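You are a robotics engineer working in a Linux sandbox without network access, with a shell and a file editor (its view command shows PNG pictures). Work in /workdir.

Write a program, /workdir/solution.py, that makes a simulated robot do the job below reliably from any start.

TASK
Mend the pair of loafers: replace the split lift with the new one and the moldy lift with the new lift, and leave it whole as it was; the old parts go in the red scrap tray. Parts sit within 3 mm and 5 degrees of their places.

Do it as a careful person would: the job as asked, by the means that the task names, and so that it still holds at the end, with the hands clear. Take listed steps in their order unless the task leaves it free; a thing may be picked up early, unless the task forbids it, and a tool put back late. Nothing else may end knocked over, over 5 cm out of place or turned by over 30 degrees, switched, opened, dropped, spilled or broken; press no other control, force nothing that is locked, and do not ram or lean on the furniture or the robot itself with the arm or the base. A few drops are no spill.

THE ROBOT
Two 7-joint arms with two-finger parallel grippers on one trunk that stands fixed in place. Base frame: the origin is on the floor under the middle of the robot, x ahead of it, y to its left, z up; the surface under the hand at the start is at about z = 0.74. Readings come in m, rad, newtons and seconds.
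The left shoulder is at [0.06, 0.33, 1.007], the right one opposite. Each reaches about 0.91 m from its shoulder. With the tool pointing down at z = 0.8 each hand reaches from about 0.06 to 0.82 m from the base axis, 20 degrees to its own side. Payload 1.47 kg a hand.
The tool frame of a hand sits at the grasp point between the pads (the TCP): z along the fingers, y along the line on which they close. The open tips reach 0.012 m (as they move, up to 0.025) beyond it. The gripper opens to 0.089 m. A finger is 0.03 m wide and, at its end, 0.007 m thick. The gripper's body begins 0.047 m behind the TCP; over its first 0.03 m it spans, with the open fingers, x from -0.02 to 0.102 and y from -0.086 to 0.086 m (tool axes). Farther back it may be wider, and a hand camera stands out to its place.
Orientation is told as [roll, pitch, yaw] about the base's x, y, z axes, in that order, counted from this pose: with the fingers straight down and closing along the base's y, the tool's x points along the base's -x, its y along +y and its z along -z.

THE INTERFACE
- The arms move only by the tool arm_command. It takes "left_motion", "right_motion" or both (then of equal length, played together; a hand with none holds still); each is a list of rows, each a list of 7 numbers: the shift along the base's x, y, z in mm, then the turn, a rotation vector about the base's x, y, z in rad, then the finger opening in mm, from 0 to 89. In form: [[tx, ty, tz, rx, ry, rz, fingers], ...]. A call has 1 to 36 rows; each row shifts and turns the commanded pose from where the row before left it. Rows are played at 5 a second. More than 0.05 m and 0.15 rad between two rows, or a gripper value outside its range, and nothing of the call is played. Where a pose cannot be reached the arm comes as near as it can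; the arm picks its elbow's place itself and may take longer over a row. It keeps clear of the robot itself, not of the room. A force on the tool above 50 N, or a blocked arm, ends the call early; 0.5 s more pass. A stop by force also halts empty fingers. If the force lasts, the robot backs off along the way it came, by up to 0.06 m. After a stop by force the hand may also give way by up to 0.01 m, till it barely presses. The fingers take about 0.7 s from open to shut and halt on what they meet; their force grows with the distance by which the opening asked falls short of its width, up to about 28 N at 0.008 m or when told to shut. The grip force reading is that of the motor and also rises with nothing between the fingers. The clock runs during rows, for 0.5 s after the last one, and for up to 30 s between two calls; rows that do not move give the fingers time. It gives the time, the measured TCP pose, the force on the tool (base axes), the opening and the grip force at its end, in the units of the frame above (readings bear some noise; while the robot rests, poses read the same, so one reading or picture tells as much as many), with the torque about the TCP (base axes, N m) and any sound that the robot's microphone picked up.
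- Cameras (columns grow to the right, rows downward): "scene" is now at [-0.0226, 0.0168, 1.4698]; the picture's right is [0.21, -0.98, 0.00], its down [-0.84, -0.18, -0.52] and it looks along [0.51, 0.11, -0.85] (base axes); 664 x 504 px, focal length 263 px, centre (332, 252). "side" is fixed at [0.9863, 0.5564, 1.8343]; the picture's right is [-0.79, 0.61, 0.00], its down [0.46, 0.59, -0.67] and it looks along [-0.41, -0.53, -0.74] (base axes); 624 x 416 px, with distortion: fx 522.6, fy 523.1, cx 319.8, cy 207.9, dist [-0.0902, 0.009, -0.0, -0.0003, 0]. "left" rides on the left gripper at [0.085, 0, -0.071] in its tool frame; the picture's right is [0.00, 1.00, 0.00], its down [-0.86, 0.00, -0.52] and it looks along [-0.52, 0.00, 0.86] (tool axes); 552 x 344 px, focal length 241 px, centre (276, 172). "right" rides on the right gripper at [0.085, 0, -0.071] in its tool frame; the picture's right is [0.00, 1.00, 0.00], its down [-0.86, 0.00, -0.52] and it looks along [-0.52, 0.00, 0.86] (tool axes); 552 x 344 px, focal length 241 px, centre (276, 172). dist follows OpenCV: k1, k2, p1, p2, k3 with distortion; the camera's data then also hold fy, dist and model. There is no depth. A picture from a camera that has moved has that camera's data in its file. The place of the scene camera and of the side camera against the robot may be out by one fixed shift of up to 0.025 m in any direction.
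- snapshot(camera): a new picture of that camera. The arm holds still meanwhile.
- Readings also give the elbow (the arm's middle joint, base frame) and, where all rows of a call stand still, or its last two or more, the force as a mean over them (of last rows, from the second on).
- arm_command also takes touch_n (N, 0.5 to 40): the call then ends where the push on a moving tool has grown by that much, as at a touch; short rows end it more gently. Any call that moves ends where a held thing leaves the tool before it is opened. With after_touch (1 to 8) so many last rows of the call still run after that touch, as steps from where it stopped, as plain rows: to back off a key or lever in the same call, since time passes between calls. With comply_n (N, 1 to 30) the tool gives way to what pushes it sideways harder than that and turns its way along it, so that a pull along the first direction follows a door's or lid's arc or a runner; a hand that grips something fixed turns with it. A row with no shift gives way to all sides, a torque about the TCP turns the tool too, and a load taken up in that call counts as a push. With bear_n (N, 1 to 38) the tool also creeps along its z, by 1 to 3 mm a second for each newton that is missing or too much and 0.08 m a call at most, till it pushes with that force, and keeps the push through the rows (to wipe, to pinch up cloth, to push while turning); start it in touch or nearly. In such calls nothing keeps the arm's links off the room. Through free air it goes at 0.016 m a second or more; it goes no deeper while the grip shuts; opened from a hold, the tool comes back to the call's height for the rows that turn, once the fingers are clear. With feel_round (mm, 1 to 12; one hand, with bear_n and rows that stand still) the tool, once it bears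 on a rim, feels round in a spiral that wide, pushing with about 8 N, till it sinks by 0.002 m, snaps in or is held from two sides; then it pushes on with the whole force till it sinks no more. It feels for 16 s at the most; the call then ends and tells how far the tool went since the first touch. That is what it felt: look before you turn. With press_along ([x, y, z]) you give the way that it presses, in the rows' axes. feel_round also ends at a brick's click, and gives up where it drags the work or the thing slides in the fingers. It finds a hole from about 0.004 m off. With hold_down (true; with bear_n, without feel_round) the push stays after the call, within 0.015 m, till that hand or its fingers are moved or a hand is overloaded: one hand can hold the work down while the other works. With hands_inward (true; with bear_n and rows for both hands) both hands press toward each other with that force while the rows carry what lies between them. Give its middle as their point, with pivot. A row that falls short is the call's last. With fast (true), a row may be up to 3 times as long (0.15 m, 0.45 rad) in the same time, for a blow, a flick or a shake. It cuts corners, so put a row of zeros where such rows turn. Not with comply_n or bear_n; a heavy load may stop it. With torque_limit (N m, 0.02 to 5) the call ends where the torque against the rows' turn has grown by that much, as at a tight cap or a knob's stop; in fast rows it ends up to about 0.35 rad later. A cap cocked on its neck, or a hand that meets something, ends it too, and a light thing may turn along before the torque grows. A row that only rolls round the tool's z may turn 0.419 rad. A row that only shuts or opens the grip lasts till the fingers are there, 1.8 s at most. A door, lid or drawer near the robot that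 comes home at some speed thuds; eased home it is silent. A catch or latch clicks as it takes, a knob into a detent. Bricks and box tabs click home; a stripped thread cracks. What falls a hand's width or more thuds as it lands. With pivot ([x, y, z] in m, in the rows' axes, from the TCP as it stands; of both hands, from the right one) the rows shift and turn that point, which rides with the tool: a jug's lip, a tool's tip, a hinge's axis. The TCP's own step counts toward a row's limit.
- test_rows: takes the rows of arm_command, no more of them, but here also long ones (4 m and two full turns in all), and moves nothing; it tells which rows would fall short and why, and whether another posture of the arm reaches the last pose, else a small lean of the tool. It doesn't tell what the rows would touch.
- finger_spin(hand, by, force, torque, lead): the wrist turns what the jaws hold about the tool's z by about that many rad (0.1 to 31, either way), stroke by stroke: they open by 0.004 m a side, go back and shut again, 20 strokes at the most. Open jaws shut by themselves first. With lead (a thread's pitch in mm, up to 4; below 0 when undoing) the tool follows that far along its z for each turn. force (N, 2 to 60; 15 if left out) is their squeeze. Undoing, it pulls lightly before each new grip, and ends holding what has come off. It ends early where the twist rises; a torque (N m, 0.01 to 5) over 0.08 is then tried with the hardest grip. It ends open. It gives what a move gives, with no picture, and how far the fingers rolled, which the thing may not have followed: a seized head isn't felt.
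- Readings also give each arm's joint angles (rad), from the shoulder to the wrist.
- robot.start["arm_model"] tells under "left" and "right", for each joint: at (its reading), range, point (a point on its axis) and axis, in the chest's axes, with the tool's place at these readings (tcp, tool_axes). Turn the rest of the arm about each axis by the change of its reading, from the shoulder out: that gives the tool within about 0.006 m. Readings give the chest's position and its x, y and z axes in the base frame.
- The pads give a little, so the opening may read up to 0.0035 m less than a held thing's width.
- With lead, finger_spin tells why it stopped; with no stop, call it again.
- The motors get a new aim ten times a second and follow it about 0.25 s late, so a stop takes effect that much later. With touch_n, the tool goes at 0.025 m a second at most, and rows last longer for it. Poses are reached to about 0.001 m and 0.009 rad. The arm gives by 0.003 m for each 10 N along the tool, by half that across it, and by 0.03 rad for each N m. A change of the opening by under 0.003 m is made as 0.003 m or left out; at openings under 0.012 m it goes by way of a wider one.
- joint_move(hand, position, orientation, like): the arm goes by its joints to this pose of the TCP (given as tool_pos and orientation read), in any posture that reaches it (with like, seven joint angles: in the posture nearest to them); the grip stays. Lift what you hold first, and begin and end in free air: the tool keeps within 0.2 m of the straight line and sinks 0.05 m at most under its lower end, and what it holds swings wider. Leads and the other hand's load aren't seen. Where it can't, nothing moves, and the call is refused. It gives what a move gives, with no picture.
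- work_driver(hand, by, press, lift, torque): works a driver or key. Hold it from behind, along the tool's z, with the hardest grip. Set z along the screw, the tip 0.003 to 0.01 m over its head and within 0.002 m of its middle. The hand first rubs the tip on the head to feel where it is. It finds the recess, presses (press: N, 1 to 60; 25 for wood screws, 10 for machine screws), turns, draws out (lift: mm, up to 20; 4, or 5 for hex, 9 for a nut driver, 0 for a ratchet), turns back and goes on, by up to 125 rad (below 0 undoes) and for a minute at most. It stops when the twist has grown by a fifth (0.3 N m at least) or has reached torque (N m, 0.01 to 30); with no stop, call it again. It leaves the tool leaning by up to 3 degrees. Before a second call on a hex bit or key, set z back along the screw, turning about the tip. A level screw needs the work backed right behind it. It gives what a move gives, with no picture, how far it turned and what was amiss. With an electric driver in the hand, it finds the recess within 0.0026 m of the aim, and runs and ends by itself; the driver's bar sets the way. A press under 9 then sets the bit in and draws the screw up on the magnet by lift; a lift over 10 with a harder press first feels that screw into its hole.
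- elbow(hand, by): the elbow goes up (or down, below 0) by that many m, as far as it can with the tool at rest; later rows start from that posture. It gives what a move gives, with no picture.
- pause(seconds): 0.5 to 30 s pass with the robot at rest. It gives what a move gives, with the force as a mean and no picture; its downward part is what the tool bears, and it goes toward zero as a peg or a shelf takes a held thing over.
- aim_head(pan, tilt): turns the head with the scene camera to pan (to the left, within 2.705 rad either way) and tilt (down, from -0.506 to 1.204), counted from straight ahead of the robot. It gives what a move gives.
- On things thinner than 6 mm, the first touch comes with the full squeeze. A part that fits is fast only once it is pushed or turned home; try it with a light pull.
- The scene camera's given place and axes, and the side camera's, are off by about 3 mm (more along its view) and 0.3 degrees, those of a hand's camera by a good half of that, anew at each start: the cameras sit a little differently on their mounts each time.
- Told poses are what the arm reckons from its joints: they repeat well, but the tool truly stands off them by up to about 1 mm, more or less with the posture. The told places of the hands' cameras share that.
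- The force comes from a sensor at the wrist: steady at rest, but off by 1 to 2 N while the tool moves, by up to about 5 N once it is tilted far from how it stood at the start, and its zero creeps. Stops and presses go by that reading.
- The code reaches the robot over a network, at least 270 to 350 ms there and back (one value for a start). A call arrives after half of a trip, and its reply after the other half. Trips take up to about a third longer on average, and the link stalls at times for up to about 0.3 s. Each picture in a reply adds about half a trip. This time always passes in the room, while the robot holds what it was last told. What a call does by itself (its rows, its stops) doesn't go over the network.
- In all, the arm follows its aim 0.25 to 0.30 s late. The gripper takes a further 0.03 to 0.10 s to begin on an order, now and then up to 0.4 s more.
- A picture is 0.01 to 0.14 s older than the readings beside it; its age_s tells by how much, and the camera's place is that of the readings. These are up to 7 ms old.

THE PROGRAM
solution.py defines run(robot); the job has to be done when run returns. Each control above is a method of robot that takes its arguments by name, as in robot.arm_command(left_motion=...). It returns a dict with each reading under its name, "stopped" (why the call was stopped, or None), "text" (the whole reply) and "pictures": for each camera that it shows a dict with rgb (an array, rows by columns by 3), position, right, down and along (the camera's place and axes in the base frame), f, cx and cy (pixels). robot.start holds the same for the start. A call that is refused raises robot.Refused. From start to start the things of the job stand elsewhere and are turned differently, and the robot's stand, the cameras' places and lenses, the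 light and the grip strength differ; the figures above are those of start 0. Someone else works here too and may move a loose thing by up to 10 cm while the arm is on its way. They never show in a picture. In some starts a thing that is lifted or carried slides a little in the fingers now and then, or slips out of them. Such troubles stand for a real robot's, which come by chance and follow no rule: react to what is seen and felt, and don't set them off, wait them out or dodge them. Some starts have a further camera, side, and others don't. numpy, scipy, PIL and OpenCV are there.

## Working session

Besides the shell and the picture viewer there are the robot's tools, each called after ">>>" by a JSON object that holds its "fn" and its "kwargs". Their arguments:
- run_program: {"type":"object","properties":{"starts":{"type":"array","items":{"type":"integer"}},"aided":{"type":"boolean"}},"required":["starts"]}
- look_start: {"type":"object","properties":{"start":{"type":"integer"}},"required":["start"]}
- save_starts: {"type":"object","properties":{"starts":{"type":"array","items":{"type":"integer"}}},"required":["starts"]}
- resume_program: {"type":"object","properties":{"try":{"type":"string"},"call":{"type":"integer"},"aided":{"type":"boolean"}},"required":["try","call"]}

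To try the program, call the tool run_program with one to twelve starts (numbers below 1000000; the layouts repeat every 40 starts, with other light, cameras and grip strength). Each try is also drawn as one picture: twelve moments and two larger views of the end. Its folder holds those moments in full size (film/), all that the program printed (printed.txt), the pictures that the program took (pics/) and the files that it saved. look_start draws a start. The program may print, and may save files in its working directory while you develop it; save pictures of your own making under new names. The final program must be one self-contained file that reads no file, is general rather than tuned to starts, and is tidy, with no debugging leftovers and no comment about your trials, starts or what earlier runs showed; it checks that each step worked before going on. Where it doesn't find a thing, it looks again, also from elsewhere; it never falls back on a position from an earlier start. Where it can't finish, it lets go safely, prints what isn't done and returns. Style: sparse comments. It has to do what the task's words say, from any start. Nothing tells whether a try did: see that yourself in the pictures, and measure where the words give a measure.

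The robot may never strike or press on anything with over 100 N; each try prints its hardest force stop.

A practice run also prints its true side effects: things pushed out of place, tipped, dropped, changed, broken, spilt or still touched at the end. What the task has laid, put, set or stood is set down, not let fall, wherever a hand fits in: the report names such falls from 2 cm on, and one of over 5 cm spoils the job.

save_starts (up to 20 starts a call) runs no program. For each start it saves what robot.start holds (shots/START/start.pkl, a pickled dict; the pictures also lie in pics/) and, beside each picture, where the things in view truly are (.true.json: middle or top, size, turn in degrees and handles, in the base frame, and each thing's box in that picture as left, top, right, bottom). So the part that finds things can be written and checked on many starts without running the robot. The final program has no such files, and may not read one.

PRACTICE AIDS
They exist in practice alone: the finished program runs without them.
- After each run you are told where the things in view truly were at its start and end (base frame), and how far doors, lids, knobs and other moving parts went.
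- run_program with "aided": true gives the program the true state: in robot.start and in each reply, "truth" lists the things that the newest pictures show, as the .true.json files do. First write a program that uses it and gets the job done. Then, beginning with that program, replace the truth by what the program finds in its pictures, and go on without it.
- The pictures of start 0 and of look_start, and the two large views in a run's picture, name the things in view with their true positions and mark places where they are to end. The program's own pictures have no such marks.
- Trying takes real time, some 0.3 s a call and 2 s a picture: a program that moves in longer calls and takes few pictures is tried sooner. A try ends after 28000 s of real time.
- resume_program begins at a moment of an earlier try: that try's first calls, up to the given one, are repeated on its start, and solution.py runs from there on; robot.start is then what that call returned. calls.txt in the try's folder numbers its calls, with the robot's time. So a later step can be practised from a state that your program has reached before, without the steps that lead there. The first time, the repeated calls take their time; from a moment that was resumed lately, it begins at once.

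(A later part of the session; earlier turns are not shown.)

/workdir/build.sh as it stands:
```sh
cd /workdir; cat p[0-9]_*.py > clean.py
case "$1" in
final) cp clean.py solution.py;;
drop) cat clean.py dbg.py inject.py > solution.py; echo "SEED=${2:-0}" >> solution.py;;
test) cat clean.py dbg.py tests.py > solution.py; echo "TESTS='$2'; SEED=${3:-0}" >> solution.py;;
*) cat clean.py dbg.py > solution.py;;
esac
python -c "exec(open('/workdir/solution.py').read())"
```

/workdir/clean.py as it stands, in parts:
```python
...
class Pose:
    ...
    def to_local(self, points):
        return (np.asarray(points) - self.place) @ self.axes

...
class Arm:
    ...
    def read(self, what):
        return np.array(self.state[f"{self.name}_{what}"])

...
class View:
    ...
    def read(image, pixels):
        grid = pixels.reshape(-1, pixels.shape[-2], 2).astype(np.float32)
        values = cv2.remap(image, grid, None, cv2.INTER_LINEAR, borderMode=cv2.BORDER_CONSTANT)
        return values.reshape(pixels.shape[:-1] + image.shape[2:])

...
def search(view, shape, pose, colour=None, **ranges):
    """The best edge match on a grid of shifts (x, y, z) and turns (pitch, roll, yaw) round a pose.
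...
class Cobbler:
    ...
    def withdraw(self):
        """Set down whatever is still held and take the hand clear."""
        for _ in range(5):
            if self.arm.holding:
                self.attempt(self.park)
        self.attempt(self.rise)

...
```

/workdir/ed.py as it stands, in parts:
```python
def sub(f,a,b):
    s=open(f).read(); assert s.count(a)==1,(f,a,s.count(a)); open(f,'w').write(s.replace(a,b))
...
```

```bash
cd /workdir && cat p6_room.py; sed -n 1,300p p7_job.py
```

```text
class Thing:
    """A loose part or the tray; its pose is None while it is not known."""

    def __init__(self, kind, pose=None, inverted=False):
        self.kind, self.pose, self.inverted = kind, pose, inverted
        self.tries = self.drags = 0
        self.outline, self.height = (TRAY, TRAY_RIM) if kind == "tray" else (OUTLINE, thickness(kind))

    @property
    def on_bench(self):
        return self.pose.place[2] < TABLE + 0.001 and self.pose.tilt < 0.01

    @property
    def on_edge(self):
        return self.pose.axes[2, 1] > 0.98

    def hull(self, margin=0.0):
        return self.pose.to_world(prism(self.outline + margin * np.sign(self.outline), 0.0, self.height))


def hand_points(opening, shut_to=None):
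    """Points on the underside of the fingers, the gripper, its camera and the wrist, in the tool frame."""
    half, tip, across = opening / 2, tip_reach(opening), (-0.015, 0.0, 0.015)
    side = np.r_[box(across, np.linspace((shut_to or opening) / 2, half + 0.008, 5), (tip,)),
                 box(across, (half + 0.016,), (tip - 0.024,)), box(across, (half + 0.028, half + 0.042), (tip - 0.046,)),
                 box((-0.02, 0.02), (0.0, 0.02, 0.04, 0.055), (-0.047,)), box((-0.04, 0.04), (0.0, 0.025, 0.05), (-0.09,)),
                 box((0.065, 0.09, 0.115), (0.0, 0.022), (-0.056,)), prism(arc([0, 0], 0.052, 0, np.pi, 7), -0.14, -0.19),
                 prism(arc([0, 0], 0.12, 0, np.pi, 9), -0.25)]
    return np.r_[side, side * [1, -1, 1]]


class Grip:
    """A way to take a flat part by its edges: the tool's pose in the part's frame."""

    RIM = np.r_[OUTLINE, loop(OUTLINE, 0.0)[0][:, :2]]

    def __init__(self, yaw, lean=0.0, frame=AS_IS):
        axes = about_z(yaw)[:2, :2]
        rim, middle = self.RIM @ axes, (np.array([0.0, -0.002]) @ axes)[0]
        sides = [rim[sign * rim[:, 1] > np.max(sign * rim[:, 1]) - 2e-4] for sign in (-1, 1)]
        first, second = (side[np.argmin(np.abs(side[:, 0] - middle))] for side in sides)
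        skew, self.width = np.abs(second - first)
        offset = -0.025 * lean
        pad = [*(axes @ (first + second) / 2), 0.002 + (0.015 - abs(offset)) * np.sin(abs(lean))]
        self.tool = frame @ Pose.hand(pad, yaw, lean).moved([-offset, 0, -tip_reach(self.width), 0, 0, 0])
        self.wide, self.square = self.width + 0.015, self.width < 0.0525
        self.cost = 10 * abs(lean) + (2 + 100 * skew * (1 + 6 * abs(lean)) if self.width > 0.057 or skew > 0.003 else 0)
        self.points = self.tool.to_world(hand_points(self.wide, self.width))


class Room:
    """What stands how high on the bench, and how far a point is from it sideways."""

    RES = 0.002
    LEVELS = np.r_[np.arange(0.001, 0.03, 0.004), np.arange(0.035, 0.22, 0.012), 0.28]

    def __init__(self, stand, views, things):
        grid = grid_round(stand.place, 0.42, 2 * self.RES, TABLE)
        votes = []
        for view in views:
            bench, usable = view.shows("bench"), view.clear.copy()
            for thing in things:
                view.paint(bench, thing.hull(0.004), 1.0)
            for shoe in SHOES:
                view.paint(usable, stand.to_world(prism(shoe, 0.03, 0.125)), 0.0)
            votes.append(np.dstack([np.ones_like(bench), bench, np.maximum(bench, view.shows("dark"))]) * usable[..., None])
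        solid, heights = np.ones(grid.shape[:2], bool), np.zeros(grid.shape[:2], np.float32)
        for z in np.arange(0.0, 0.2, 0.012):
            seen, bench, empty = np.moveaxis(sum(v.sample(vote, grid + z * UP) for v, vote in zip(views, votes)), -1, 0)
            if z == 0:
                bare = ndimage.binary_closing(bench > 0.45 * seen + 0.1)
            solid = ndimage.binary_opening(solid & (empty < 0.3 * seen + 0.1), np.ones((3, 3)))
            heights[solid] = z + 0.012
        self.corner = grid[0, 0, :2] - self.RES / 2
        self.fixed, self.bare = (np.kron(image, np.ones((2, 2))).astype(np.float32) for image in (heights, bare))
        self.stand = stand
        self.draw(self.fixed, stand, PLATE * 1.02, 0.0)
        self.draw(self.fixed, stand, rectangle(-0.3, 0.6, -0.6, BACKDROP), 0.27)
        for x, shoe in zip(HEELS, SHOES):
            self.draw(self.fixed, stand, shoe, SEAT + 0.02)
        for x in HEELS:
            self.draw(self.fixed, stand, OUTLINE + [x, 0], SEAT + 2 * LIFT + CAP)
        self.furnish(things)

    def draw(self, image, pose, outline, value):
        corners = (pose.to_world(prism(outline, 0.0))[:, :2] - self.corner) / self.RES
        cv2.fillPoly(image, [np.round(corners * 16).astype(np.int32)], float(value), shift=4)

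    def signed_distance(self, mask):
        outside, inside = (cv2.distanceTransform(m.astype(np.uint8), cv2.DIST_L2, 5) for m in (~mask, mask))
        return np.clip(self.RES * (outside - inside), -0.05, 0.2)

    def furnish(self, things):
        """Put the loose things on the map."""
        self.ground = np.zeros_like(self.fixed)
        self.draw(self.ground, self.stand, PLATE, PLATE_TOP)
        self.hazard = np.zeros_like(self.fixed)
        self.draw(self.hazard, self.stand, rectangle(-0.04, 0.04, -0.24, 0.04), 1)
        for thing in sorted(things, key=lambda thing: thing.kind != "tray"):
            self.draw(self.ground, thing.pose, thing.outline, thing.hull()[:, 2].max() - TABLE)
            if thing.kind == "tray":
                self.draw(self.ground, thing.pose, TRAY - 0.003 * np.sign(TRAY), TRAY_FLOOR)
                self.draw(self.hazard, thing.pose, TRAY + 0.015 * np.sign(TRAY), 1)
        heights = np.maximum(self.fixed, self.ground)
        self.gaps = np.array([self.signed_distance(heights > level) for level in self.LEVELS])
        self.elbow_room = self.signed_distance((heights > 0) | (self.bare < 0.5))
        self.tops = cv2.dilate(heights, cv2.getStructuringElement(cv2.MORPH_ELLIPSE, (13, 13)))

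    def cells(self, points):
        columns, rows = np.moveaxis(np.round((points[..., :2] - self.corner) / self.RES).astype(int), -1, 0)
        return np.clip(rows, 0, len(self.fixed) - 1), np.clip(columns, 0, len(self.fixed) - 1)

    def crowding(self, points):
        """A cost for each set of points that grows as its nearest point comes within 16 mm of something."""
        level = np.clip(np.searchsorted(self.LEVELS, points[..., 2] - TABLE) - 1, 0, len(self.LEVELS) - 1)
        gap = self.gaps[(level, *self.cells(points))].min(axis=-1)
        return (np.maximum(0, 0.016 - gap) / 0.004) ** 2

    def settle(self, seen):
        """The true lie of a part seen at about that pose: flat on the bench, or propped up; None if it cannot be there."""
        height = seen.place[2] - TABLE
        if height > 0.04 or seen.tilt > 0.22:
            return seen
        flat = Pose.flat([*seen.place[:2], TABLE], seen.yaw)
        under = self.ground[self.cells(flat.to_world(FOOTPRINT))]
        plane = linprog([0, 0, 1], A_ub=-(FOOTPRINT + UP), b_ub=-under, bounds=(None, None)).x
        if np.mean(under > 0) < 0.3 and plane[2] > 2 * height + 0.001:
            return flat
        if np.median(under) > height + 0.008:
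            return None
        return flat.moved([0, 0, plane[2], np.arctan(plane[1]), -np.arctan(plane[0]), 0])

    def overhung(self, part):
        return self.fixed[self.cells(part.pose.to_world(FOOTPRINT))].max() > SEAT

    def hazard_between(self, start, ends):
        """How long a stretch of each way leads over the tray or between the shoes, where a fallen part is hard to get."""
        ways = start + np.linspace(0, 1, 25)[:, None, None] * (ends - start)
        return self.hazard[self.cells(ways)].mean(axis=0) * np.linalg.norm((ends - start)[:, :2], axis=1)

    def rise_over(self, points):
        """How much higher the points have to be to pass over everything."""
        return np.max(TABLE + self.tops[self.cells(points)] - points[..., 2])


class Heel:
    """The seat of a heel, what is missing from its pins, and the arm and grip that work on it."""

    def __init__(self, pose):
        self.pose, self.readings = pose, 0
        self.missing = []
        self.spoilt = self.clicked = True
        self.doubtful = False
        self.name = self.arm = self.grip = None

    @property
    def free_level(self):
        return self.pose.shifted((3 - len(self.missing)) * LIFT * UP)

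    @property
    def mended(self):
        return self.clicked and not self.spoilt

    @property
    def wanted(self):
        return self.missing[-1] if self.missing and not self.spoilt else None

    def lose(self, kind):
        self.missing.append("new lift" if kind in OLD else kind)
        self.spoilt, self.clicked = self.spoilt and kind not in OLD, False

    def gain(self, kind):
        self.missing.pop()
        self.spoilt = self.spoilt or kind in OLD

    def note(self, seen, kind):
        """Average in where a gripped part sat; the cap's reading only serves till a lift has been read."""
        self.readings += kind != "heel cap"
        x, y, _ = self.pose.to_local(seen.place)
        self.pose = self.pose.moved(np.array([x, y, 0, 0, 0, 0]) / max(self.readings, 1))


class Cobbler:
    # Where the camera goes and what it looks at, in the stand's frame; the second round is for what the first misses.
    OUTLOOKS = ((((-0.19, -0.06), (-0.17, -0.03)), ((-0.17, 0.06), (-0.16, 0.0)), ((-0.12, 0.19), (-0.1, 0.12)),
                 ((0.05, 0.14), (0.05, 0.06)), ((0.2, 0.22), (0.22, 0.1)), ((0.3, 0.06), (0.26, 0.03)),
                 ((0.19, -0.06), (0.2, -0.06))),
                (((0.16, -0.14), (0.17, -0.15)), ((0.15, 0.05), (0.15, 0.02)), ((-0.02, 0.21), (0.0, 0.15)),
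                 ((0.0, 0.0), (0.0, -0.04)), ((0.0, -0.11), (0.0, -0.1)), ((-0.17, -0.14), (-0.17, -0.15))))
    GRIPS = [Grip(yaw, lean) for yaw in np.arange(-12, 12) * np.pi / 12 for lean in (0.0, 0.15, 0.3, 0.45, -0.2)]
    # A cap that lies on its tread is taken at a slant, stood on its straight edge and taken again from its other face.
    SLANT, COUNTER_SLANT = Grip(np.pi / 2, 1.0), Grip(np.pi / 2, 1.0, OTHER_FACE)
    NUDGES = 0.0012 * np.array([(0, 0), (0, 1), (0, -1), (1, 0), (-1, 0), (1, 1), (-1, -1), (1, -1), (-1, 1), (0, 2), (0, -2)])

    def __init__(self, robot):
        self.robot = robot
        self.arms = [Arm(robot, name) for name in HANDS]
        self.arm = self.stand = self.room = None
        self.heels = []
        self.tray = Thing("tray")
        self.loose = [Thing("new lift"), Thing("new lift")]
        self.scrapped, self.tried = {}, []
        self.held = self.grip = None
        self.ready = False

    # Getting about

    def use(self, arm):
        if arm is self.arm:
            return
        if self.arm:
            self.rise()
        for other in self.arms:
            if other is not arm:
                other.rest()
        arm.wake()
        self.arm = arm
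        if self.stand and arm.bench_tint is None:
            view = self.view_from(self.stand.to_world([0.0, 0.1, 0.39]), self.stand.to_world([0.0, 0.1, 0.0]))
            arm.bench_tint = view.colour(self.stand.to_world(AROUND_STAND))

    def rise(self, z=TABLE + 0.285):
        if self.arm.aim.place[2] < z:
            try:
                self.arm.go(self.arm.aim.at_height(z))
            except OutOfReach:
                self.arm.swing(self.arm.aim.at_height(z))

    def look(self):
        view = self.arm.look()
        if self.arm.holding:
            self.held.pose = self.arm.tool @ self.grip.inverse()
            view.hide(self.held.hull(0.003))
        return view

    def view_from(self, eye, target):
        self.rise()
        refused = []
        for pose in self.arm.viewpoints(eye, target):
            if all(pose.distance(other) > 0.04 for other in refused):
                try:
                    self.arm.swing(pose)
                    break
                except self.robot.Refused:
                    refused.append(pose)
        return self.look()

    def travel(self, goal, hover):
        """Go up, across and over a goal, no higher than is needed to clear everything on the way."""
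        arm = self.arm
        points = hand_points(arm.opening)
        if arm.holding:
            points = np.r_[points, self.grip.to_local(prism(OUTLINE, 0.0))]
        self.furnish()
        z = goal.place[2] + hover
        while z < TABLE + 0.23:
            sweep = arm.sweep(arm.aim.at_height(max(z, arm.aim.place[2])), goal.at_height(z))
            if self.room.rise_over(np.array([pose.to_world(points) for pose in sweep])) < -0.014:
                break
            z += 0.01
        self.rise(z)
        arm.swing(goal.at_height(z))
        if z > goal.place[2] + hover:
            arm.go(goal.shifted(hover * UP), touch_n=8)

    # Keeping track of the bench

    def things(self):
        scrapped = [Thing(kind, self.tray.pose @ pose) for kind, pose in self.scrapped.items()]
        return [thing for thing in [self.tray, *self.loose, *scrapped] if thing.pose]

    def furnish(self, without=None):
        self.room.furnish([thing for thing in self.things() if thing is not without])

    def find_heels(self):
        """Find the stand and its heels, the split one first, and choose how to work on each."""
        self.stand = None
        self.use(self.arms[0])
        for x, y in ((0.5, 0.04), (0.52, -0.1), (0.55, 0.2), (0.4, 0.1), (0.6, 0.05), (0.45, 0.35), (0.42, -0.15)):
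            view = self.view_from(np.array([x, y, TABLE + 0.44]), np.array([x, y - 0.06, TABLE]))
            self.stand = find_stand(view)
            if self.stand:
                break
        else:
            raise Trouble("the loafers were not found")
        self.arm.bench_tint = view.colour(self.stand.to_world(AROUND_STAND))
        self.heels = [Heel(self.stand.moved([x, 0, SEAT, 0, 0, 0])) for x in HEELS]
        views = self.survey()
        if not self.tray.pose:
            raise Trouble("the scrap tray was not found")
        self.heels.sort(key=lambda heel: greenness(views, heel.pose))
        for heel, name in zip(self.heels, OLD):
            ways = [(arm, Grip(yaw)) for yaw in (-np.pi / 2, np.pi / 2) for arm in self.arms]
            ways = [(arm, grip) for arm, grip in ways if arm.reaches(heel.pose @ grip.tool)]
            if not ways:
                raise Trouble("a heel is out of reach")
            heel.name = name
            heel.arm, heel.grip = min(ways, key=lambda way: way[0].chain.stretch(heel.pose @ way[1].tool) > 0.62)

    def survey(self):
        """Look at the bench from all round, and from further places if something is still missing."""
        views = []
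        for outlooks in self.OUTLOOKS:
            views += [self.view_from(self.stand.to_world([*eye, 0.39]), self.stand.to_world([*target, 0.0]))
                      for eye, target in outlooks]
            if self.take_stock(views):
                break
        return views

    def take_stock(self, views):
        """Find the tray and the loose parts, and map what else stands there. Returns whether all were found."""
        trays = [found for found in map(find_tray, views) if found]
        if trays:
            self.move_tray(max(trays, key=lambda found: found[0])[1])
        for part in self.loose:
            if part.pose and max(refine(view, part.kind, part.pose)[0] for view in views) < 0.5:
                part.pose = None
        missing = [part for part in self.loose if not part.pose]
        self.room = Room(self.stand, views, self.things())
        for part in missing:
            self.furnish()
            poses = filter(None, map(self.room.settle, filter(self.unclaimed, locate(views, part.kind, self.stand))))
            part.pose = min(poses, key=self.failures_near, default=None)
        if missing:
            self.room = Room(self.stand, views, self.things())
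        return bool(trays) and all(part.pose for part in self.loose)

    def failures_near(self, pose):
        return sum(pose.distance(other) < 0.04 for other in self.tried)

    def unclaimed(self, pose):
        """Whether a part seen there is none of those that are already known, on the bench or in a heel."""
        in_heel = any(pose.distance(heel.pose) < 0.035 and pose.place[2] < heel.free_level.place[2] - 0.004 for heel in self.heels)
        twice = any(pose.distance(thing.pose) < 0.012 for thing in self.things() if thing is not self.tray)
        return not in_heel and not twice and pose.place[2] > TABLE - 0.01 and self.stand.to_local(pose.place)[1] > BACKDROP + 0.03

    def move_tray(self, pose):
        if self.tray.pose and abs(wrap(pose.yaw - self.tray.pose.yaw)) > np.pi / 2:
            pose = pose.moved([0, 0, 0, 0, 0, np.pi])
        self.tray.pose = pose

    def find_again(self, part):
        """Look for a part where it was and round about. Returns how far it has moved, or None if it is gone."""
        view, before, least = self.look(), part.pose, 0.33 if part.on_bench else 0.2
        quality, pose = refine(view, part.kind, before, 0.005, 0.005)
        if quality < 1.5 * least:
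            part.pose = None
            found = [item for item in find_parts(view, part.kind, before.place, 0.13) if self.unclaimed(item[1])]
            quality, pose = max([(quality, pose), *found], key=lambda item: item[0])
        if quality <= least:
            part.pose = None
            return None
        part.pose, part.inverted = pose, part.kind == "heel cap" and shows_holes(view, pose)
        return pose.distance(before) + 0.05 * Rotation.from_matrix(pose.axes @ before.axes.T).magnitude()

    # Picking up and setting down

    def plan_grip(self, parts, heel):
        """The part, arm and grip to use, and how crowded that is; a grip that needs no second pick is preferred."""
        options = []
        for part in parts:
            self.furnish(without=part)
            direct = self.SLANT if part.inverted or part.on_edge else heel.grip
            for grip in [direct] if part.on_edge else [direct, *self.GRIPS]:
                tool, points = part.pose @ grip.tool, part.pose.to_world(grip.points)
                crowding = self.room.crowding(points) + 100 * (self.straddles_tray(points) or points[:, 2].min() < TABLE - 0.002)
                cost = crowding + (0 if grip is direct else grip.cost + 5) + 10 * part.pose.distance(heel.pose)
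                cost += 15 * abs(tool.axes[2, 1])
                cost += sum(20 for other in self.tried if other.distance(tool) < 0.012 and abs(wrap(other.yaw - tool.yaw)) < 0.4)
                options += [(cost + 6 * (arm is not heel.arm), part, arm, grip, crowding) for arm in self.arms]
        for _, part, arm, grip, crowding in sorted(options, key=lambda option: option[0]):
            if arm.reaches(part.pose @ grip.tool):
                return part, arm, grip, crowding
        return parts[0], None, None, np.inf

    def straddles_tray(self, points):
        """Whether a hand there would have the tray's wall between its fingers."""
        points = np.abs(self.tray.pose.to_local(points))
        inside = np.all(points[points[:, 2] < TRAY_RIM, :2] < TRAY[2] - 0.002, axis=1)
        return inside.any() and not inside.all()

    def pick_up(self, parts, heel):
        """Take one of some like parts, or first draw it to where it can be taken."""
        if len(self.tried) % 4 == 3:
            for part in parts:
                part.pose = None
        if not any(part.pose for part in parts):
            self.survey()
        kind, parts = parts[0].kind, [part for part in parts if part.pose]
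        if not parts:
            raise Trouble(f"no {kind} was found")
        part, arm, grip, crowding = self.plan_grip(parts, heel)
        failures = self.failures_near(part.pose)
        awkward = crowding > (6 if failures else 12) or failures > 1 or part.pose.tilt > 1.15 and not part.on_edge
        if awkward and part.drags < 4 and self.draw_out(part):
            return
        if crowding > 100:
            part.pose = None
            raise Trouble(f"the {kind} cannot be gripped where it lies")
        self.tried.append(part.pose @ grip.tool)
        self.come_down(arm, part, grip)
        if not self.close(part, grip):
            part.pose = None
            raise Trouble(f"the fingers missed the {kind}")
        self.loose.remove(part)
        self.tried.clear()
        self.ready = kind in OLD or (arm is heel.arm and grip is heel.grip and arm.opening < 0.0535 and part.on_bench
                                     and kind == heel.wanted and not part.inverted)
        if part.pose.place[2] < TABLE + 0.04 and self.room.overhung(part):
            self.furnish()
            arm.shift(0.003 * UP + self.way_out(part), 0.004, touch_n=8)
        arm.shift(0.02 * UP, 0.007)

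    def come_down(self, arm, part, grip):
        """Bring the open fingers round a part, following it by two looks on the way."""
        self.use(arm)
        arm.fingers(grip.wide)
        self.travel(part.pose @ grip.tool, 0.08)
        for height in (0.03, 0.0):
            moved = self.find_again(part)
            if moved is None or moved > 0.012:
                raise Trouble(f"the {part.kind} is not where it was")
            goal = part.pose @ grip.tool
            arm.go(goal.at_height(arm.aim.place[2]))
            if arm.lower(goal.place[2] + height, 5) > 0.003:
                arm.shift(0.02 * UP)
                raise Trouble(f"something is in the way of the {part.kind}")

    def way_out(self, part):
        """The short slide that gives the most room round a part, downhill if it is propped up."""
        middle, slope = part.pose.to_world(part.height / 2 * UP), part.pose.axes[:, 2]
        flat = Pose.flat([*middle[:2], max(part.hull()[:, 2].min(), TABLE + TRAY_FLOOR + 1e-4)], part.pose.yaw)
        steps = grid_round(np.zeros(2), 0.036, 0.004, 0.0)
        steps = steps[np.linalg.norm(steps, axis=2) < 0.037][:, None]
        costs = np.min([grip.cost + self.room.crowding(flat.to_world(grip.points) + steps) for grip in self.GRIPS[::5]], axis=0)
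        costs += self.room.crowding(flat.to_world(FOOTPRINT + 0.002 * UP) + steps)
        rim = part.pose.to_world(loop(OUTLINE * 0.85, 0.006)[0])
        costs += sum(100 * (self.room.crowding(rim + share * steps) > max(12, self.room.crowding(rim))) for share in (0.5, 1.0))
        descent = steps[:, 0] @ slope
        costs += 60 * np.linalg.norm(steps[:, 0], axis=1) - 500 * (np.abs(descent) if part.pose.tilt > 1.4 else descent)
        return steps[np.argmin(costs), 0]

    def draw_out(self, part):
```

```bash
cd /workdir && sed -n 301,620p p7_job.py
```

```text
        """Slide a hemmed-in or tilted part under the shut fingertips till it lies free; False if there is no way to."""
        self.furnish(without=part)
        step, ways = self.way_out(part), []
        top = part.pose.to_world(part.height / 2 * UP) + (part.height / 2 + 0.02 * np.sin(part.pose.tilt) ** 2) * UP
        for yaw, lean in itertools.product(np.arange(12) * np.pi / 6, (0.0, 0.4, -0.4)):
            tool = Pose.hand(top + 0.015 * np.sin(abs(lean)) * UP, yaw, lean).moved([0, 0, -tip_reach(0.0), 0, 0, 0])
            crowding = self.room.crowding(tool.to_world(hand_points(0.0)) + [[0 * step], [step]]).max()
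            ways += [(crowding + 10 * abs(lean) + 2 * (arm is not self.arm), arm, tool) for arm in self.arms if crowding < 14]
        ways = [way for way in sorted(ways, key=lambda way: way[0]) if way[1].reaches(way[2])]
        if not ways or np.linalg.norm(step) < 0.006:
            return False
        _, arm, tool = ways[0]
        self.use(arm)
        arm.fingers(0.0)
        self.travel(tool, 0.06)
        part.drags, part.pose = part.drags + 1, None
        if 0.004 < arm.lower(tool.place[2] - 0.012, 3) < 0.05:
            arm.shift(step, 0.003, bear_n=4, press_along=[0.0, 0.0, -1.0])
        arm.shift(0.04 * UP)
        tray = self.tray.pose
        self.survey()
        part.drags += 4 * (self.tray.pose.distance(tray) > 0.008)
        return True

    def close(self, part, grip):
        """Shut the fingers on a part that is still at rest, and see how it sits between them."""
        arm = self.arm
        width = arm.fingers(0.04)
        if not 0.047 < width < 0.068:
            arm.fingers(grip.wide)
            return False
        self.centre()
        view = arm.look()
        if grip.square and width < 0.0535:
            pose = part.pose.moved([part.pose.to_local(arm.tool.place)[0], 0, 0, 0, 0, 0])
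            if not arm.calibrated:
                self.calibrate(view, part.kind, pose)
            quality, pose = refine(view, part.kind, pose, 0.0, 0.006, 0.06)
        else:
            quality, pose = refine(view, part.kind, part.pose, 0.006, 0.006, 0.9)
        arm.holding, self.held, self.grip = True, part, pose.inverse() @ arm.tool
        return True

    def centre(self):
        """Give way along the closing line till neither finger pushes a fixed part aside."""
        across = self.arm.aim.axes[:, 1]
        for _ in range(3):
            push = (self.arm.read("force") - self.arm.idle_force) @ across
            if abs(push) < 2.0:
                break
            self.arm.shift(np.clip(2e-4 * push, -0.002, 0.002) * across)

    def calibrate(self, view, kind, pose):
        """Correct the camera's place by a part of known height that lies midway between the fingers."""
        arm, shape = self.arm, shape_of(kind)
        seen = search(view, shape, pose, view.colour(pose.to_world(FACE + LIFT * UP)),
                      x=either_way(0.005, 0.001), y=either_way(0.013, 0.001), z=either_way(0.006, 0.0012))
        seen, support = fit([view], shape, seen, x=0.003, y=0.005, z=0.003, yaw=0.03)
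        if support > 0.5:
            arm.lens = arm.lens - (pose.to_local(seen.place) * [1, 0, 1]) @ pose.axes.T @ arm.tool.axes
            arm.calibrated, view.eye = kind != "heel cap", arm.tool.to_world(arm.lens)

    def has_slid(self):
        view, before = self.arm.look(), self.arm.tool @ self.grip.inverse()
        now = refine(view, self.held.kind, before, 0.0, 0.012, 0.06)[1]
        return now.distance(before) > 0.0008 or abs(wrap(now.yaw - before.yaw)) > 0.03

    def release(self, gap=0.012):
        self.arm.holding = False
        self.arm.fingers(self.arm.opening + gap)
        self.arm.shift(0.03 * UP, 0.01)

    def plan_place(self, spots, yaws, costs, gap, lie=AS_IS, then=None):
        """The best spot and yaw for the held part to lie on; `then` is an arm and grip that must work there too."""
        width = self.arm.opening
        hand = self.grip.to_world(hand_points(width + gap, width))
        hand = lie.to_world(np.r_[hand, prism(HALO / 1.33, 0.003), *([then[1].points] if then else [])])
        table = np.array([costs + self.room.crowding(spots[:, None] + hand @ about_z(yaw).T)
                          + 0.4 * abs(wrap(yaw + self.grip.yaw - self.arm.aim.yaw)) for yaw in yaws])
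        for index in np.argsort(table, axis=None)[:9000]:
            spot = Pose.flat(spots[index % len(spots)], yaws[index // len(spots)])
            if self.arm.reaches(spot @ lie @ self.grip) and (not then or then[0].reaches(spot @ lie @ then[1].tool)):
                return spot
        raise Trouble(f"there is no room to put the {self.held.kind} down")

    def set_down(self, pose, gap, slack=0.013):
        """Lower the held part till it touches and let go. Returns how early it touched; beyond the slack it is kept."""
        arm, goal = self.arm, pose @ self.grip
        arm.go(goal.at_height(arm.aim.place[2]))
        early = arm.lower(goal.place[2] - 0.002, 3.5)
        if early > slack:
            arm.shift(0.03 * UP)
        else:
            self.release(gap)
        return early

    def park(self, heel=None):
        """One try at setting the held part down on a bare place where the grip that it needs next can take it."""
        part, lie, then = self.held, AS_IS, heel and (heel.arm, heel.grip)
        if heel and part.inverted:
            lie, then = (ON_EDGE, (self.arm, self.COUNTER_SLANT)) if self.grip.lean > 0.8 else (AS_IS, (self.arm, self.SLANT))
        self.furnish()
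        spots = grid_round(self.stand.place, 0.3, 0.008, TABLE).reshape(-1, 3)
        spots = spots[self.room.elbow_room[self.room.cells(spots)] > 0.036]
        ends = self.arm.aim.place, (heel.pose if heel else self.arm.aim).place
        costs = sum(share * (8 * np.linalg.norm(spots - end, axis=1) + 60 * self.room.hazard_between(end, spots))
                    for share, end in zip((0.7, 0.3), ends))
        costs += (np.maximum(0, 0.052 - self.room.elbow_room[self.room.cells(spots)]) / 0.007) ** 2
        costs += sum(20 * (np.linalg.norm((spots - other.place)[:, :2], axis=1) < 0.04) for other in self.tried)
        spot = self.plan_place(spots, self.stand.yaw + np.arange(24) * np.pi / 12, costs, 0.012, lie, then)
        self.tried.append(spot)
        self.travel(spot @ lie @ self.grip, 0.08)
        view, patch = self.look(), spot.to_world(mesh(*[np.linspace(-0.03, 0.03, 9)] * 2).reshape(-1, 3))
        clutter = view.sees(patch) & (view.sample(view.shows("bench"), patch) < 0.5)
        early = self.set_down(spot @ lie, 0.012, 0.04) if clutter.mean() < 0.1 else None
        if self.arm.holding:
            self.room.draw(self.room.bare, spot, OUTLINE, 0)
            return
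        turned = lie is ON_EDGE
        part.pose, part.inverted = spot @ lie @ (OTHER_FACE if turned else AS_IS), part.inverted and not turned
        self.loose.append(part)
        self.held = None
        self.tried.clear()
        if early > 0.013:
            part.pose = None
            self.survey()

    def scrap(self):
        """One try at setting the held part down in the free end of the tray, the fingers opening along its length."""
        kind, before = self.held.kind, self.tray.pose
        if self.scrapped:
            # The fingertips stay just above the first lift.
            slots = np.array([[-0.031 * np.sign(pose.place[0]), 0.0, TRAY_FLOOR + LIFT + 0.001] for pose in self.scrapped.values()])
        else:
            slots = box((-0.026, 0.026), (0.0,), (TRAY_FLOOR,))
        self.furnish()
        yaws = before.yaw - self.grip.yaw + np.array([-0.5, 0.5]) * np.pi
        slot = before.inverse() @ self.plan_place(before.to_world(slots), yaws, 0.0, 0.005)
        self.travel(before @ slot @ self.grip, 0.1)
        found = find_tray(self.look())
        if found:
            self.move_tray(found[1])
        else:
            self.survey()
        if self.tray.pose.distance(before) > 0.012 or abs(wrap(self.tray.pose.yaw - before.yaw)) > 0.2:
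            raise Trouble("the tray has moved")
        if not found:
            self.travel(self.tray.pose @ slot @ self.grip, 0.1)
        self.set_down(self.tray.pose @ slot, 0.005)
        if self.arm.holding:
            self.ready = False
            self.survey()
            raise Trouble(f"the {kind} does not go into the tray")
        self.held, slot = None, slot.at_height(TRAY_FLOOR)
        self.arm.shift(0.06 * UP)
        if not lies_in_tray(self.look(), self.tray.pose @ slot):
            self.loose.append(Thing(kind))
            raise Trouble(f"the {kind} is not seen in the tray")
        self.scrapped[kind] = slot

    # Work on the heels

    def hover(self, heel, level):
        """Bring the open hand over a level of a heel and look at it."""
        self.use(heel.arm)
        self.arm.fingers(heel.grip.wide)
        self.travel(level @ heel.grip.tool, 0.03)
        return self.look()

    def take_off(self, heel):
        """Draw the top part off the pins and keep it in the hand."""
        arm, level = heel.arm, heel.free_level.shifted(-LIFT * UP)
        view = self.hover(heel, level)
        part = Thing(kind_of_lift(view, level) if heel.missing else "heel cap", level)
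        if not heel.missing:
            quality, seen = refine(view, part.kind, level, 0.008, 0.008, 0.0)
            if quality < 0.2:
                raise Trouble("the heel cap is not where it should be")
            part.pose = Pose(seen.place, level.axes)
        goal = part.pose @ heel.grip.tool
        arm.go(goal.at_height(arm.aim.place[2]))
        if arm.lower(goal.place[2], 6) > 0.003 or not self.close(part, heel.grip):
            raise Trouble(f"the fingers did not get round the {part.kind}")
        heel.note(arm.tool @ self.grip.inverse(), part.kind)
        heel.lose(part.kind)
        self.ready = part.kind in OLD
        arm.shift((heel.pose.place[2] + PINS + 0.012 - level.place[2]) * UP, 0.005)

    def put_on(self, heel):
        """Slide the held part down the pins; it stays in the hand, for a fresh grip, if it has slid or will not go on."""
        arm, seat, kind = self.arm, heel.free_level, self.held.kind
        above = heel.pose.place[2] + PINS + 0.006 - seat.place[2]
        self.travel(seat @ self.grip, above + 0.01)
        self.ready = False
        for nudge in self.NUDGES:
            if self.has_slid():
                return
            goal = seat.moved([*nudge, 0, 0, 0, 0]) @ self.grip
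            arm.go(goal.shifted(above * UP))
            arm.sounds.clear()
            if arm.lower(goal.place[2] - 0.003, 10, 0.004) < 0.007:
                self.release()
                if not self.sits_on(heel, kind, self.look()):
                    raise Trouble(f"the {kind} does not sit on its heel")
                return
            arm.go(goal.shifted(above * UP))
        heel.doubtful = True
        raise Trouble(f"the {kind} does not go onto the pins")

    def sight(self, heel):
        """Read afresh where the pins are, from the outline of what is uppermost round them."""
        level = heel.free_level.shifted(-LIFT * UP)
        heel.readings, heel.doubtful = 0, False
        heel.note(refine(self.hover(heel, level), "new lift", level, 0.01, 0.01, 0.0)[1], "new lift")

    def sits_on(self, heel, kind, view):
        """Whether the part that has just left the hand is seated on the heel; if so, that is noted."""
        quality, pose = refine(view, kind, heel.free_level)
        if quality < 0.25 or pose.distance(heel.pose) > 0.003 or abs(wrap(pose.yaw - heel.pose.yaw)) > 0.08:
            return False
        heel.gain(kind)
        heel.clicked = kind == "heel cap" and "snap" in self.arm.sounds
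        self.held = None
        return True

    def press(self, heel):
        """Press the cap with the fingertips, harder and harder, till it clicks."""
        arm, top = heel.arm, heel.pose.shifted((2 * LIFT + CAP) * UP)
        goal = top @ heel.grip.tool.at_height(tip_reach(0.0))
        self.use(arm)
        arm.fingers(0.0)
        self.travel(goal, 0.015)
        arm.sounds.clear()
        idle = arm.read("force")
        arm.lower(goal.place[2] - 0.004, 6)
        for _ in range(18):
            push = arm.read("force") - idle
            if "snap" in arm.sounds or push[2] > 38:
                break
            arm.shift(np.r_[1.5e-4 * push[:2], -0.003])
        arm.go(goal.shifted(0.03 * UP))
        heel.clicked = "snap" in arm.sounds
        if not heel.clicked:
            raise Trouble("the heel cap did not click")

    def recover(self, heel):
        """Account for a part that has slipped out: it is back on the pins, or it has to be looked for."""
        kind = self.held.kind
        self.arm.shift(0.02 * UP)
        if not self.sits_on(heel, kind, self.hover(heel, heel.free_level)):
            self.loose.append(Thing(kind))
            self.held = None
            self.survey()

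    def step(self, heel):
        """Do the next thing that this heel needs."""
        strays = [part for part in self.loose if part.tries < 6 and (part.kind in OLD or part.pose and not part.on_bench)]
        if self.held and not self.arm.holding:
            self.recover(heel)
        elif self.held and self.ready and self.held.kind in OLD:
            self.scrap()
        elif self.held and self.ready:
            self.put_on(heel)
        elif self.held:
            self.park(heel)
        elif strays:
            strays[0].tries += 1
            self.pick_up(strays[:1], heel)
        elif heel.doubtful:
            self.sight(heel)
        elif heel.spoilt:
            self.take_off(heel)
        elif heel.wanted:
            self.pick_up([part for part in self.loose if part.kind == heel.wanted], heel)
        else:
            self.press(heel)

    def attempt(self, action, *arguments):
        try:
            action(*arguments)
            return True
        except (Trouble, self.robot.Refused) as trouble:
            print(f"Setback: {trouble}.")
            return False

    def mend(self, heel):
        setbacks, self.ready = 0, False
        for _ in range(80):
            setbacks += not self.attempt(self.step, heel)
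            if heel.mended or setbacks > 14:
                return

    def withdraw(self):
        """Set down whatever is still held and take the hand clear."""
        for _ in range(5):
            if self.arm.holding:
                self.attempt(self.park)
        self.attempt(self.rise)

    def left_undone(self):
        mended = [heel.name for heel in self.heels if heel.mended]
        return ([f"the heel with the {kind} is not mended" for kind in OLD if kind not in mended]
                + [f"the {kind} was not set down in the tray" for kind in OLD if kind not in self.scrapped])


def run(robot):
    cobbler = Cobbler(robot)
    if any(cobbler.attempt(cobbler.find_heels) for _ in range(2)):
        for heel in cobbler.heels:
            cobbler.mend(heel)
    cobbler.withdraw()
    undone = cobbler.left_undone()
    print(f"Not done: {'; '.join(undone)}." if undone else "Both loafers are mended and the old lifts are in the tray.")
```

```bash
cd /workdir && python - <<'E'
s=open('falls.py').read()
s=s.replace("""        if src: m=re.search(r'P\\(([-\\d.]+),([-\\d.]+),([-\\d.]+);',src); at=S.to_local([float(m.group(j)) for j in (1,2,3)])
        else: at=np.array(re.findall(r'[-\\d.]+',ls[k].split('[')[1].split(']')[0]),float)
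""","""        m=src and re.search(r'P\\(([-\\d.]+),([-\\d.]+),([-\\d.]+);',src)
        if not m: continue
        at=S.to_local([float(m.group(j)) for j in (1,2,3)])
""")
open('falls.py','w').write(s)
E
python falls.py 2>&1 | tail -12
```

```text
98 35
0 0.09 5 [   6.   11. 1000. 1000.]
0.09 0.14 10 [ 10.  35. 106. 193.]
0.14 0.19 76 [  33.   76.  396. 1000.]
0.19 0.4 7 [ 44.  79. 122. 207.]
```

View /workdir/v/a.png

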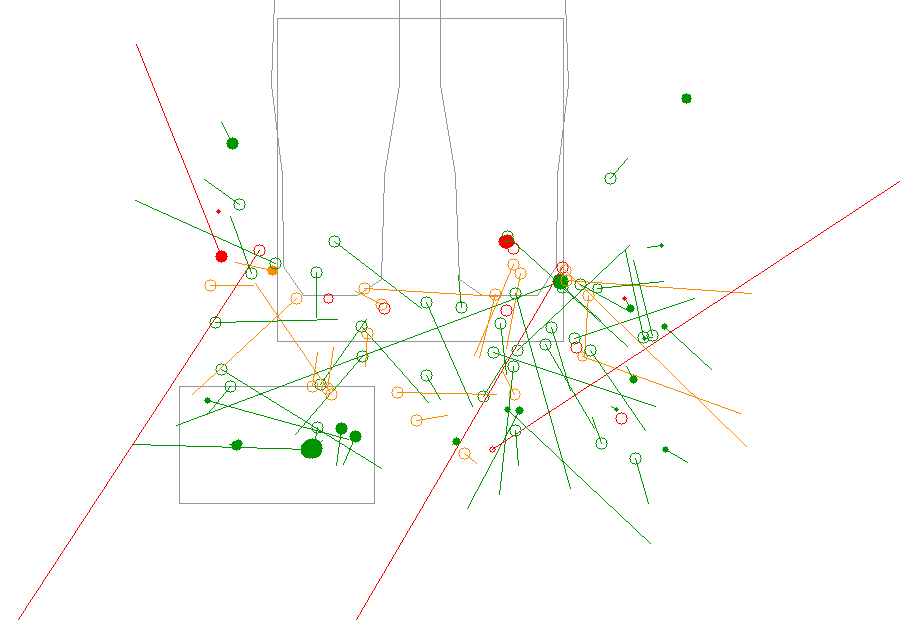

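```bash
cd /workdir && cat ed.py inject.py brief.sh && sed -n 1,60p dbg.py && python -m pyflakes clean.py 2>&1 | head; awk 'length>130' clean.py | wc -l; awk 'length>120' clean.py | wc -l
```

```text
def sub(f,a,b):
    s=open(f).read(); assert s.count(a)==1,(f,a,s.count(a)); open(f,'w').write(s.replace(a,b))
def block(f,start,end,new):
    s=open(f).read(); assert s.count(start)==1,(f,start); a=s.index(start); b=s.index(end,a+1) if end else len(s); open(f,'w').write(s[:a]+new+s[b:])


import random
RNG=random.Random(); PLAN=[None]; DROPS=[0]; P_DROP=0.3; MAX_DROPS=4
_close=Cobbler.close
def close(self,part,grip):
    ok=_close(self,part,grip)
    if RNG.random()<P_DROP and DROPS[0]<MAX_DROPS and not getattr(self,'_just',False): PLAN[0]=RNG.random()
    else: PLAN[0]=None
    self._just=False
    return ok
Cobbler.close=close
_jump2=Arm.jump
def jump2(self,q):
    if PLAN[0] is None or not self.holding: return _jump2(self,q)
    f,PLAN[0]=PLAN[0],None; q0=self.read('joint angles'); DROPS[0]+=1; COB[0]._just=True
    if f>.1: _jump2(self,q0+(q-q0)*f*.85)
    way=self.chain.forward(q)[0].place-self.aim.place; way[2]=0; way*=min(1,.03/max(np.linalg.norm(way),1e-6))
    c=COB[0]; say('DROP',c.held.kind,round(f,2),np.round(c.stand.to_local(self.aim.place),3),'pic',len(LOG))
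    self.holding=False; self.aperture=self.opening+.008
    self.play([self.aim.shifted(way*k) for k in (.3,.65,1,1)]); self.holding=True; self.fingers(.04)
Arm.jump=jump2
_run2=run
def run(robot):
    RNG.seed(int(1e6*abs(robot.start['left_tool_pos'][0]))+SEED); _run2(robot)
# brief.sh run [from-line] : top-level steps only, repeated lines folded
grep -E "^[a-z]|>>|!!|survey|has_slid\(\) -> True|-> False" runs/$1/trace.txt | grep -v "snapshot keys" | sed -E 's/HP\([^)]*\),?//; s/\(\.,\.,\.,\.,\.,\.\)//; s/; the commanded pose is now the measured one//; s/ -> None//' | cut -c1-${W:-150}


import pickle, functools, traceback
LOG=[]; DEPTH=[0]; COB=[None]; TR=open('trace.txt','w'); TRUTH=[None]
def say(*a): print(*a,file=TR,flush=True)
def _fmt(a):
    if isinstance(a,Pose): return f'P({a.place[0]:.4f},{a.place[1]:.4f},{a.place[2]:.4f};{np.degrees(a.yaw):.1f})'
    if isinstance(a,Thing): return f'{a.kind}@{a.pose and _fmt(a.pose)}'
    if isinstance(a,Grip): return f'G({np.degrees(a.tool.yaw):.0f},{a.tool.lean:.2f})'
    if isinstance(a,Arm): return a.name
    if isinstance(a,Heel): return 'H'+_fmt(a.pose)
    if isinstance(a,(tuple,list)): return '('+','.join(_fmt(x) for x in a[:6])+')'
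    if isinstance(a,(float,np.floating)): return f'{a:.4f}'
    if isinstance(a,(np.ndarray,View)): return '.'
    return str(a)[:160]
def _trace(owner,name,skip=1,when=lambda r:True,extra=lambda a:''):
    f=owner[name] if isinstance(owner,dict) else getattr(owner,name)
    @functools.wraps(f)
    def g(*a,**k):
        if isinstance(a[0],Cobbler): COB[0]=a[0]
        DEPTH[0]+=1
        try: r=f(*a,**k)
        except Exception as e:
            DEPTH[0]-=1; c=COB[0]; say(' '*DEPTH[0]+f"{name} !! {type(e).__name__} {e} [t{c.arm.state['clock'] if c and c.arm else 0:.0f} pic{len(LOG)-1}]"); raise
        DEPTH[0]-=1
        c=COB[0]
        if when(r): say(f"{' '*DEPTH[0]}{name}{_fmt(a[skip:])} -> {_fmt(r)} {extra(a)} [t{c.arm.state['clock'] if c and c.arm else 0:.0f} pic{len(LOG)-1}]")
        return r
    if isinstance(owner,dict): owner[name]=g
    else: setattr(owner,name,g)
for n in 'find_heels find_again plan_grip pick_up close plan_place set_down park scrap take_off put_on press has_slid sits_on recover draw_out sight'.split():
    if hasattr(Cobbler,n): _trace(Cobbler,n)
_trace(Cobbler,'survey',extra=lambda a:_fmt(a[0].loose)+_fmt(a[0].tray)); _trace(Cobbler,'calibrate',extra=lambda a:np.round(1000*(a[0].arm.lens-LENS),2))
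_trace(Arm,'lower',extra=lambda a:np.round(a[0].read('force'),1)); _trace(globals(),'kind_of_lift'); _trace(globals(),'greenness')
_trace(globals(),'refine',when=lambda r:not any(f.name in('locate','find_parts','triangulate') for f in traceback.extract_stack()))
_trace(globals(),'lies_in_tray',extra=lambda a:(a[0].sample(a[0].shows('tray'),a[1].to_world(FACE+LIFT*UP)).mean().round(2),a[0].sample(a[0].shows('tray'),a[1].to_world(prism(HALO,0.))).mean().round(2)))
_shift=Arm.shift
def shift(self,by,*a,**k):
    r=_shift(self,by,*a,**k)
    if traceback.extract_stack()[-2].name=='press': say('     push',_fmt(self.tool),np.round(self.read('force'),1))
    return r
Arm.shift=shift
_play=Arm.play
def play(self,poses,**o):
    try: return _play(self,poses,**o)
    finally:
        s=self.state
        if s.get('heard') or (s['stopped'] and "row's line" not in s['stopped']) or 'out of reach' in s['text']: say('   >>',s['clock'],s.get('heard'),s['stopped'],_fmt(self.tool),self.opening,np.round(self.read('force'),1),(s['text'].splitlines()[-3:],self.read('joint angles')) if 'out of reach' in s['text'] else '')
Arm.play=play
_jump=Arm.jump
def jump(self,q):
    t=self.state['clock']
    try: _jump(self,q)
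    except Exception as e: say('   >> jump failed',type(e).__name__,e); raise
    finally:
        dq=np.abs(self.read('joint angles')-q).max(); e=np.linalg.norm(self.tool.place-self.aim.place)
        if dq>.3 or e>.003 or self.state['stopped'] or self.state.get('heard'): say('   >> jump',round(self.state['clock']-t,1),'dq',round(dq,2),'err',round(e,4),self.state['stopped'],self.state.get('heard'),_fmt(self.tool))
Arm.jump=jump
class Spy:
    def __init__(s,r): s.r=r
python3.13: No module named pyflakes
6
36
```

```bash
cd /workdir && python - <<'E'
from ed import *
sub('p7_job.py','''    cobbler.withdraw()
''','''    if cobbler.arm:
        cobbler.withdraw()
''')
E
sh build.sh drop 3 && python - <<'E'
import ast,re,collections
src=open('clean.py').read(); tree=ast.parse(src)
names=collections.Counter(re.findall(r'[A-Za-z_]\w*',src))
for n in ast.walk(tree):
    if isinstance(n,(ast.FunctionDef,ast.ClassDef)) and names[n.name]<2: print('unused def',n.name)
    if isinstance(n,ast.Name) and isinstance(n.ctx,ast.Store) and names[n.id]<2: print('unused',n.id)
    if isinstance(n,ast.Attribute) and isinstance(n.ctx,ast.Store) and names[n.attr]<2: print('unused attr',n.attr)
    if isinstance(n,ast.FunctionDef):
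        st={x.id for x in ast.walk(n) if isinstance(x,ast.Name) and isinstance(x.ctx,ast.Store)}|{a.arg for a in n.args.args}
        ld={x.id for x in ast.walk(n) if isinstance(x,ast.Name) and isinstance(x.ctx,ast.Load)}
        if st-ld-{'_','self','cls'}: print(n.name,'unused local',st-ld-{'_'})
for i,l in enumerate(src.splitlines(),1):
    if len(l)>128: print(i,len(l),l.strip()[:60])
E
```

```text
unused def __matmul__
close unused local {'quality'}
613 134 pose = search(view, STAND_SHAPE, pose, x=either_way(0.006, 0
652 132 pose = search(view, shape, pose, colour, x=either_way(across
722 140 found = [item for view in views for level in (TABLE + 0.005,
756 136 middle, ring = (view.sample(view.tint, np.array([pose.to_wor
1098 131 in_heel = any(pose.distance(heel.pose) < 0.035 and pose.plac
1100 130 return not in_heel and not twice and pose.place[2] > TABLE -
1131 129 crowding = self.room.crowding(points) + 100 * (self.straddle
1134 129 cost += sum(20 for other in self.tried if other.distance(too
1341 132 slots = np.array([[-0.031 * np.sign(pose.place[0]), 0.0, TRA
```

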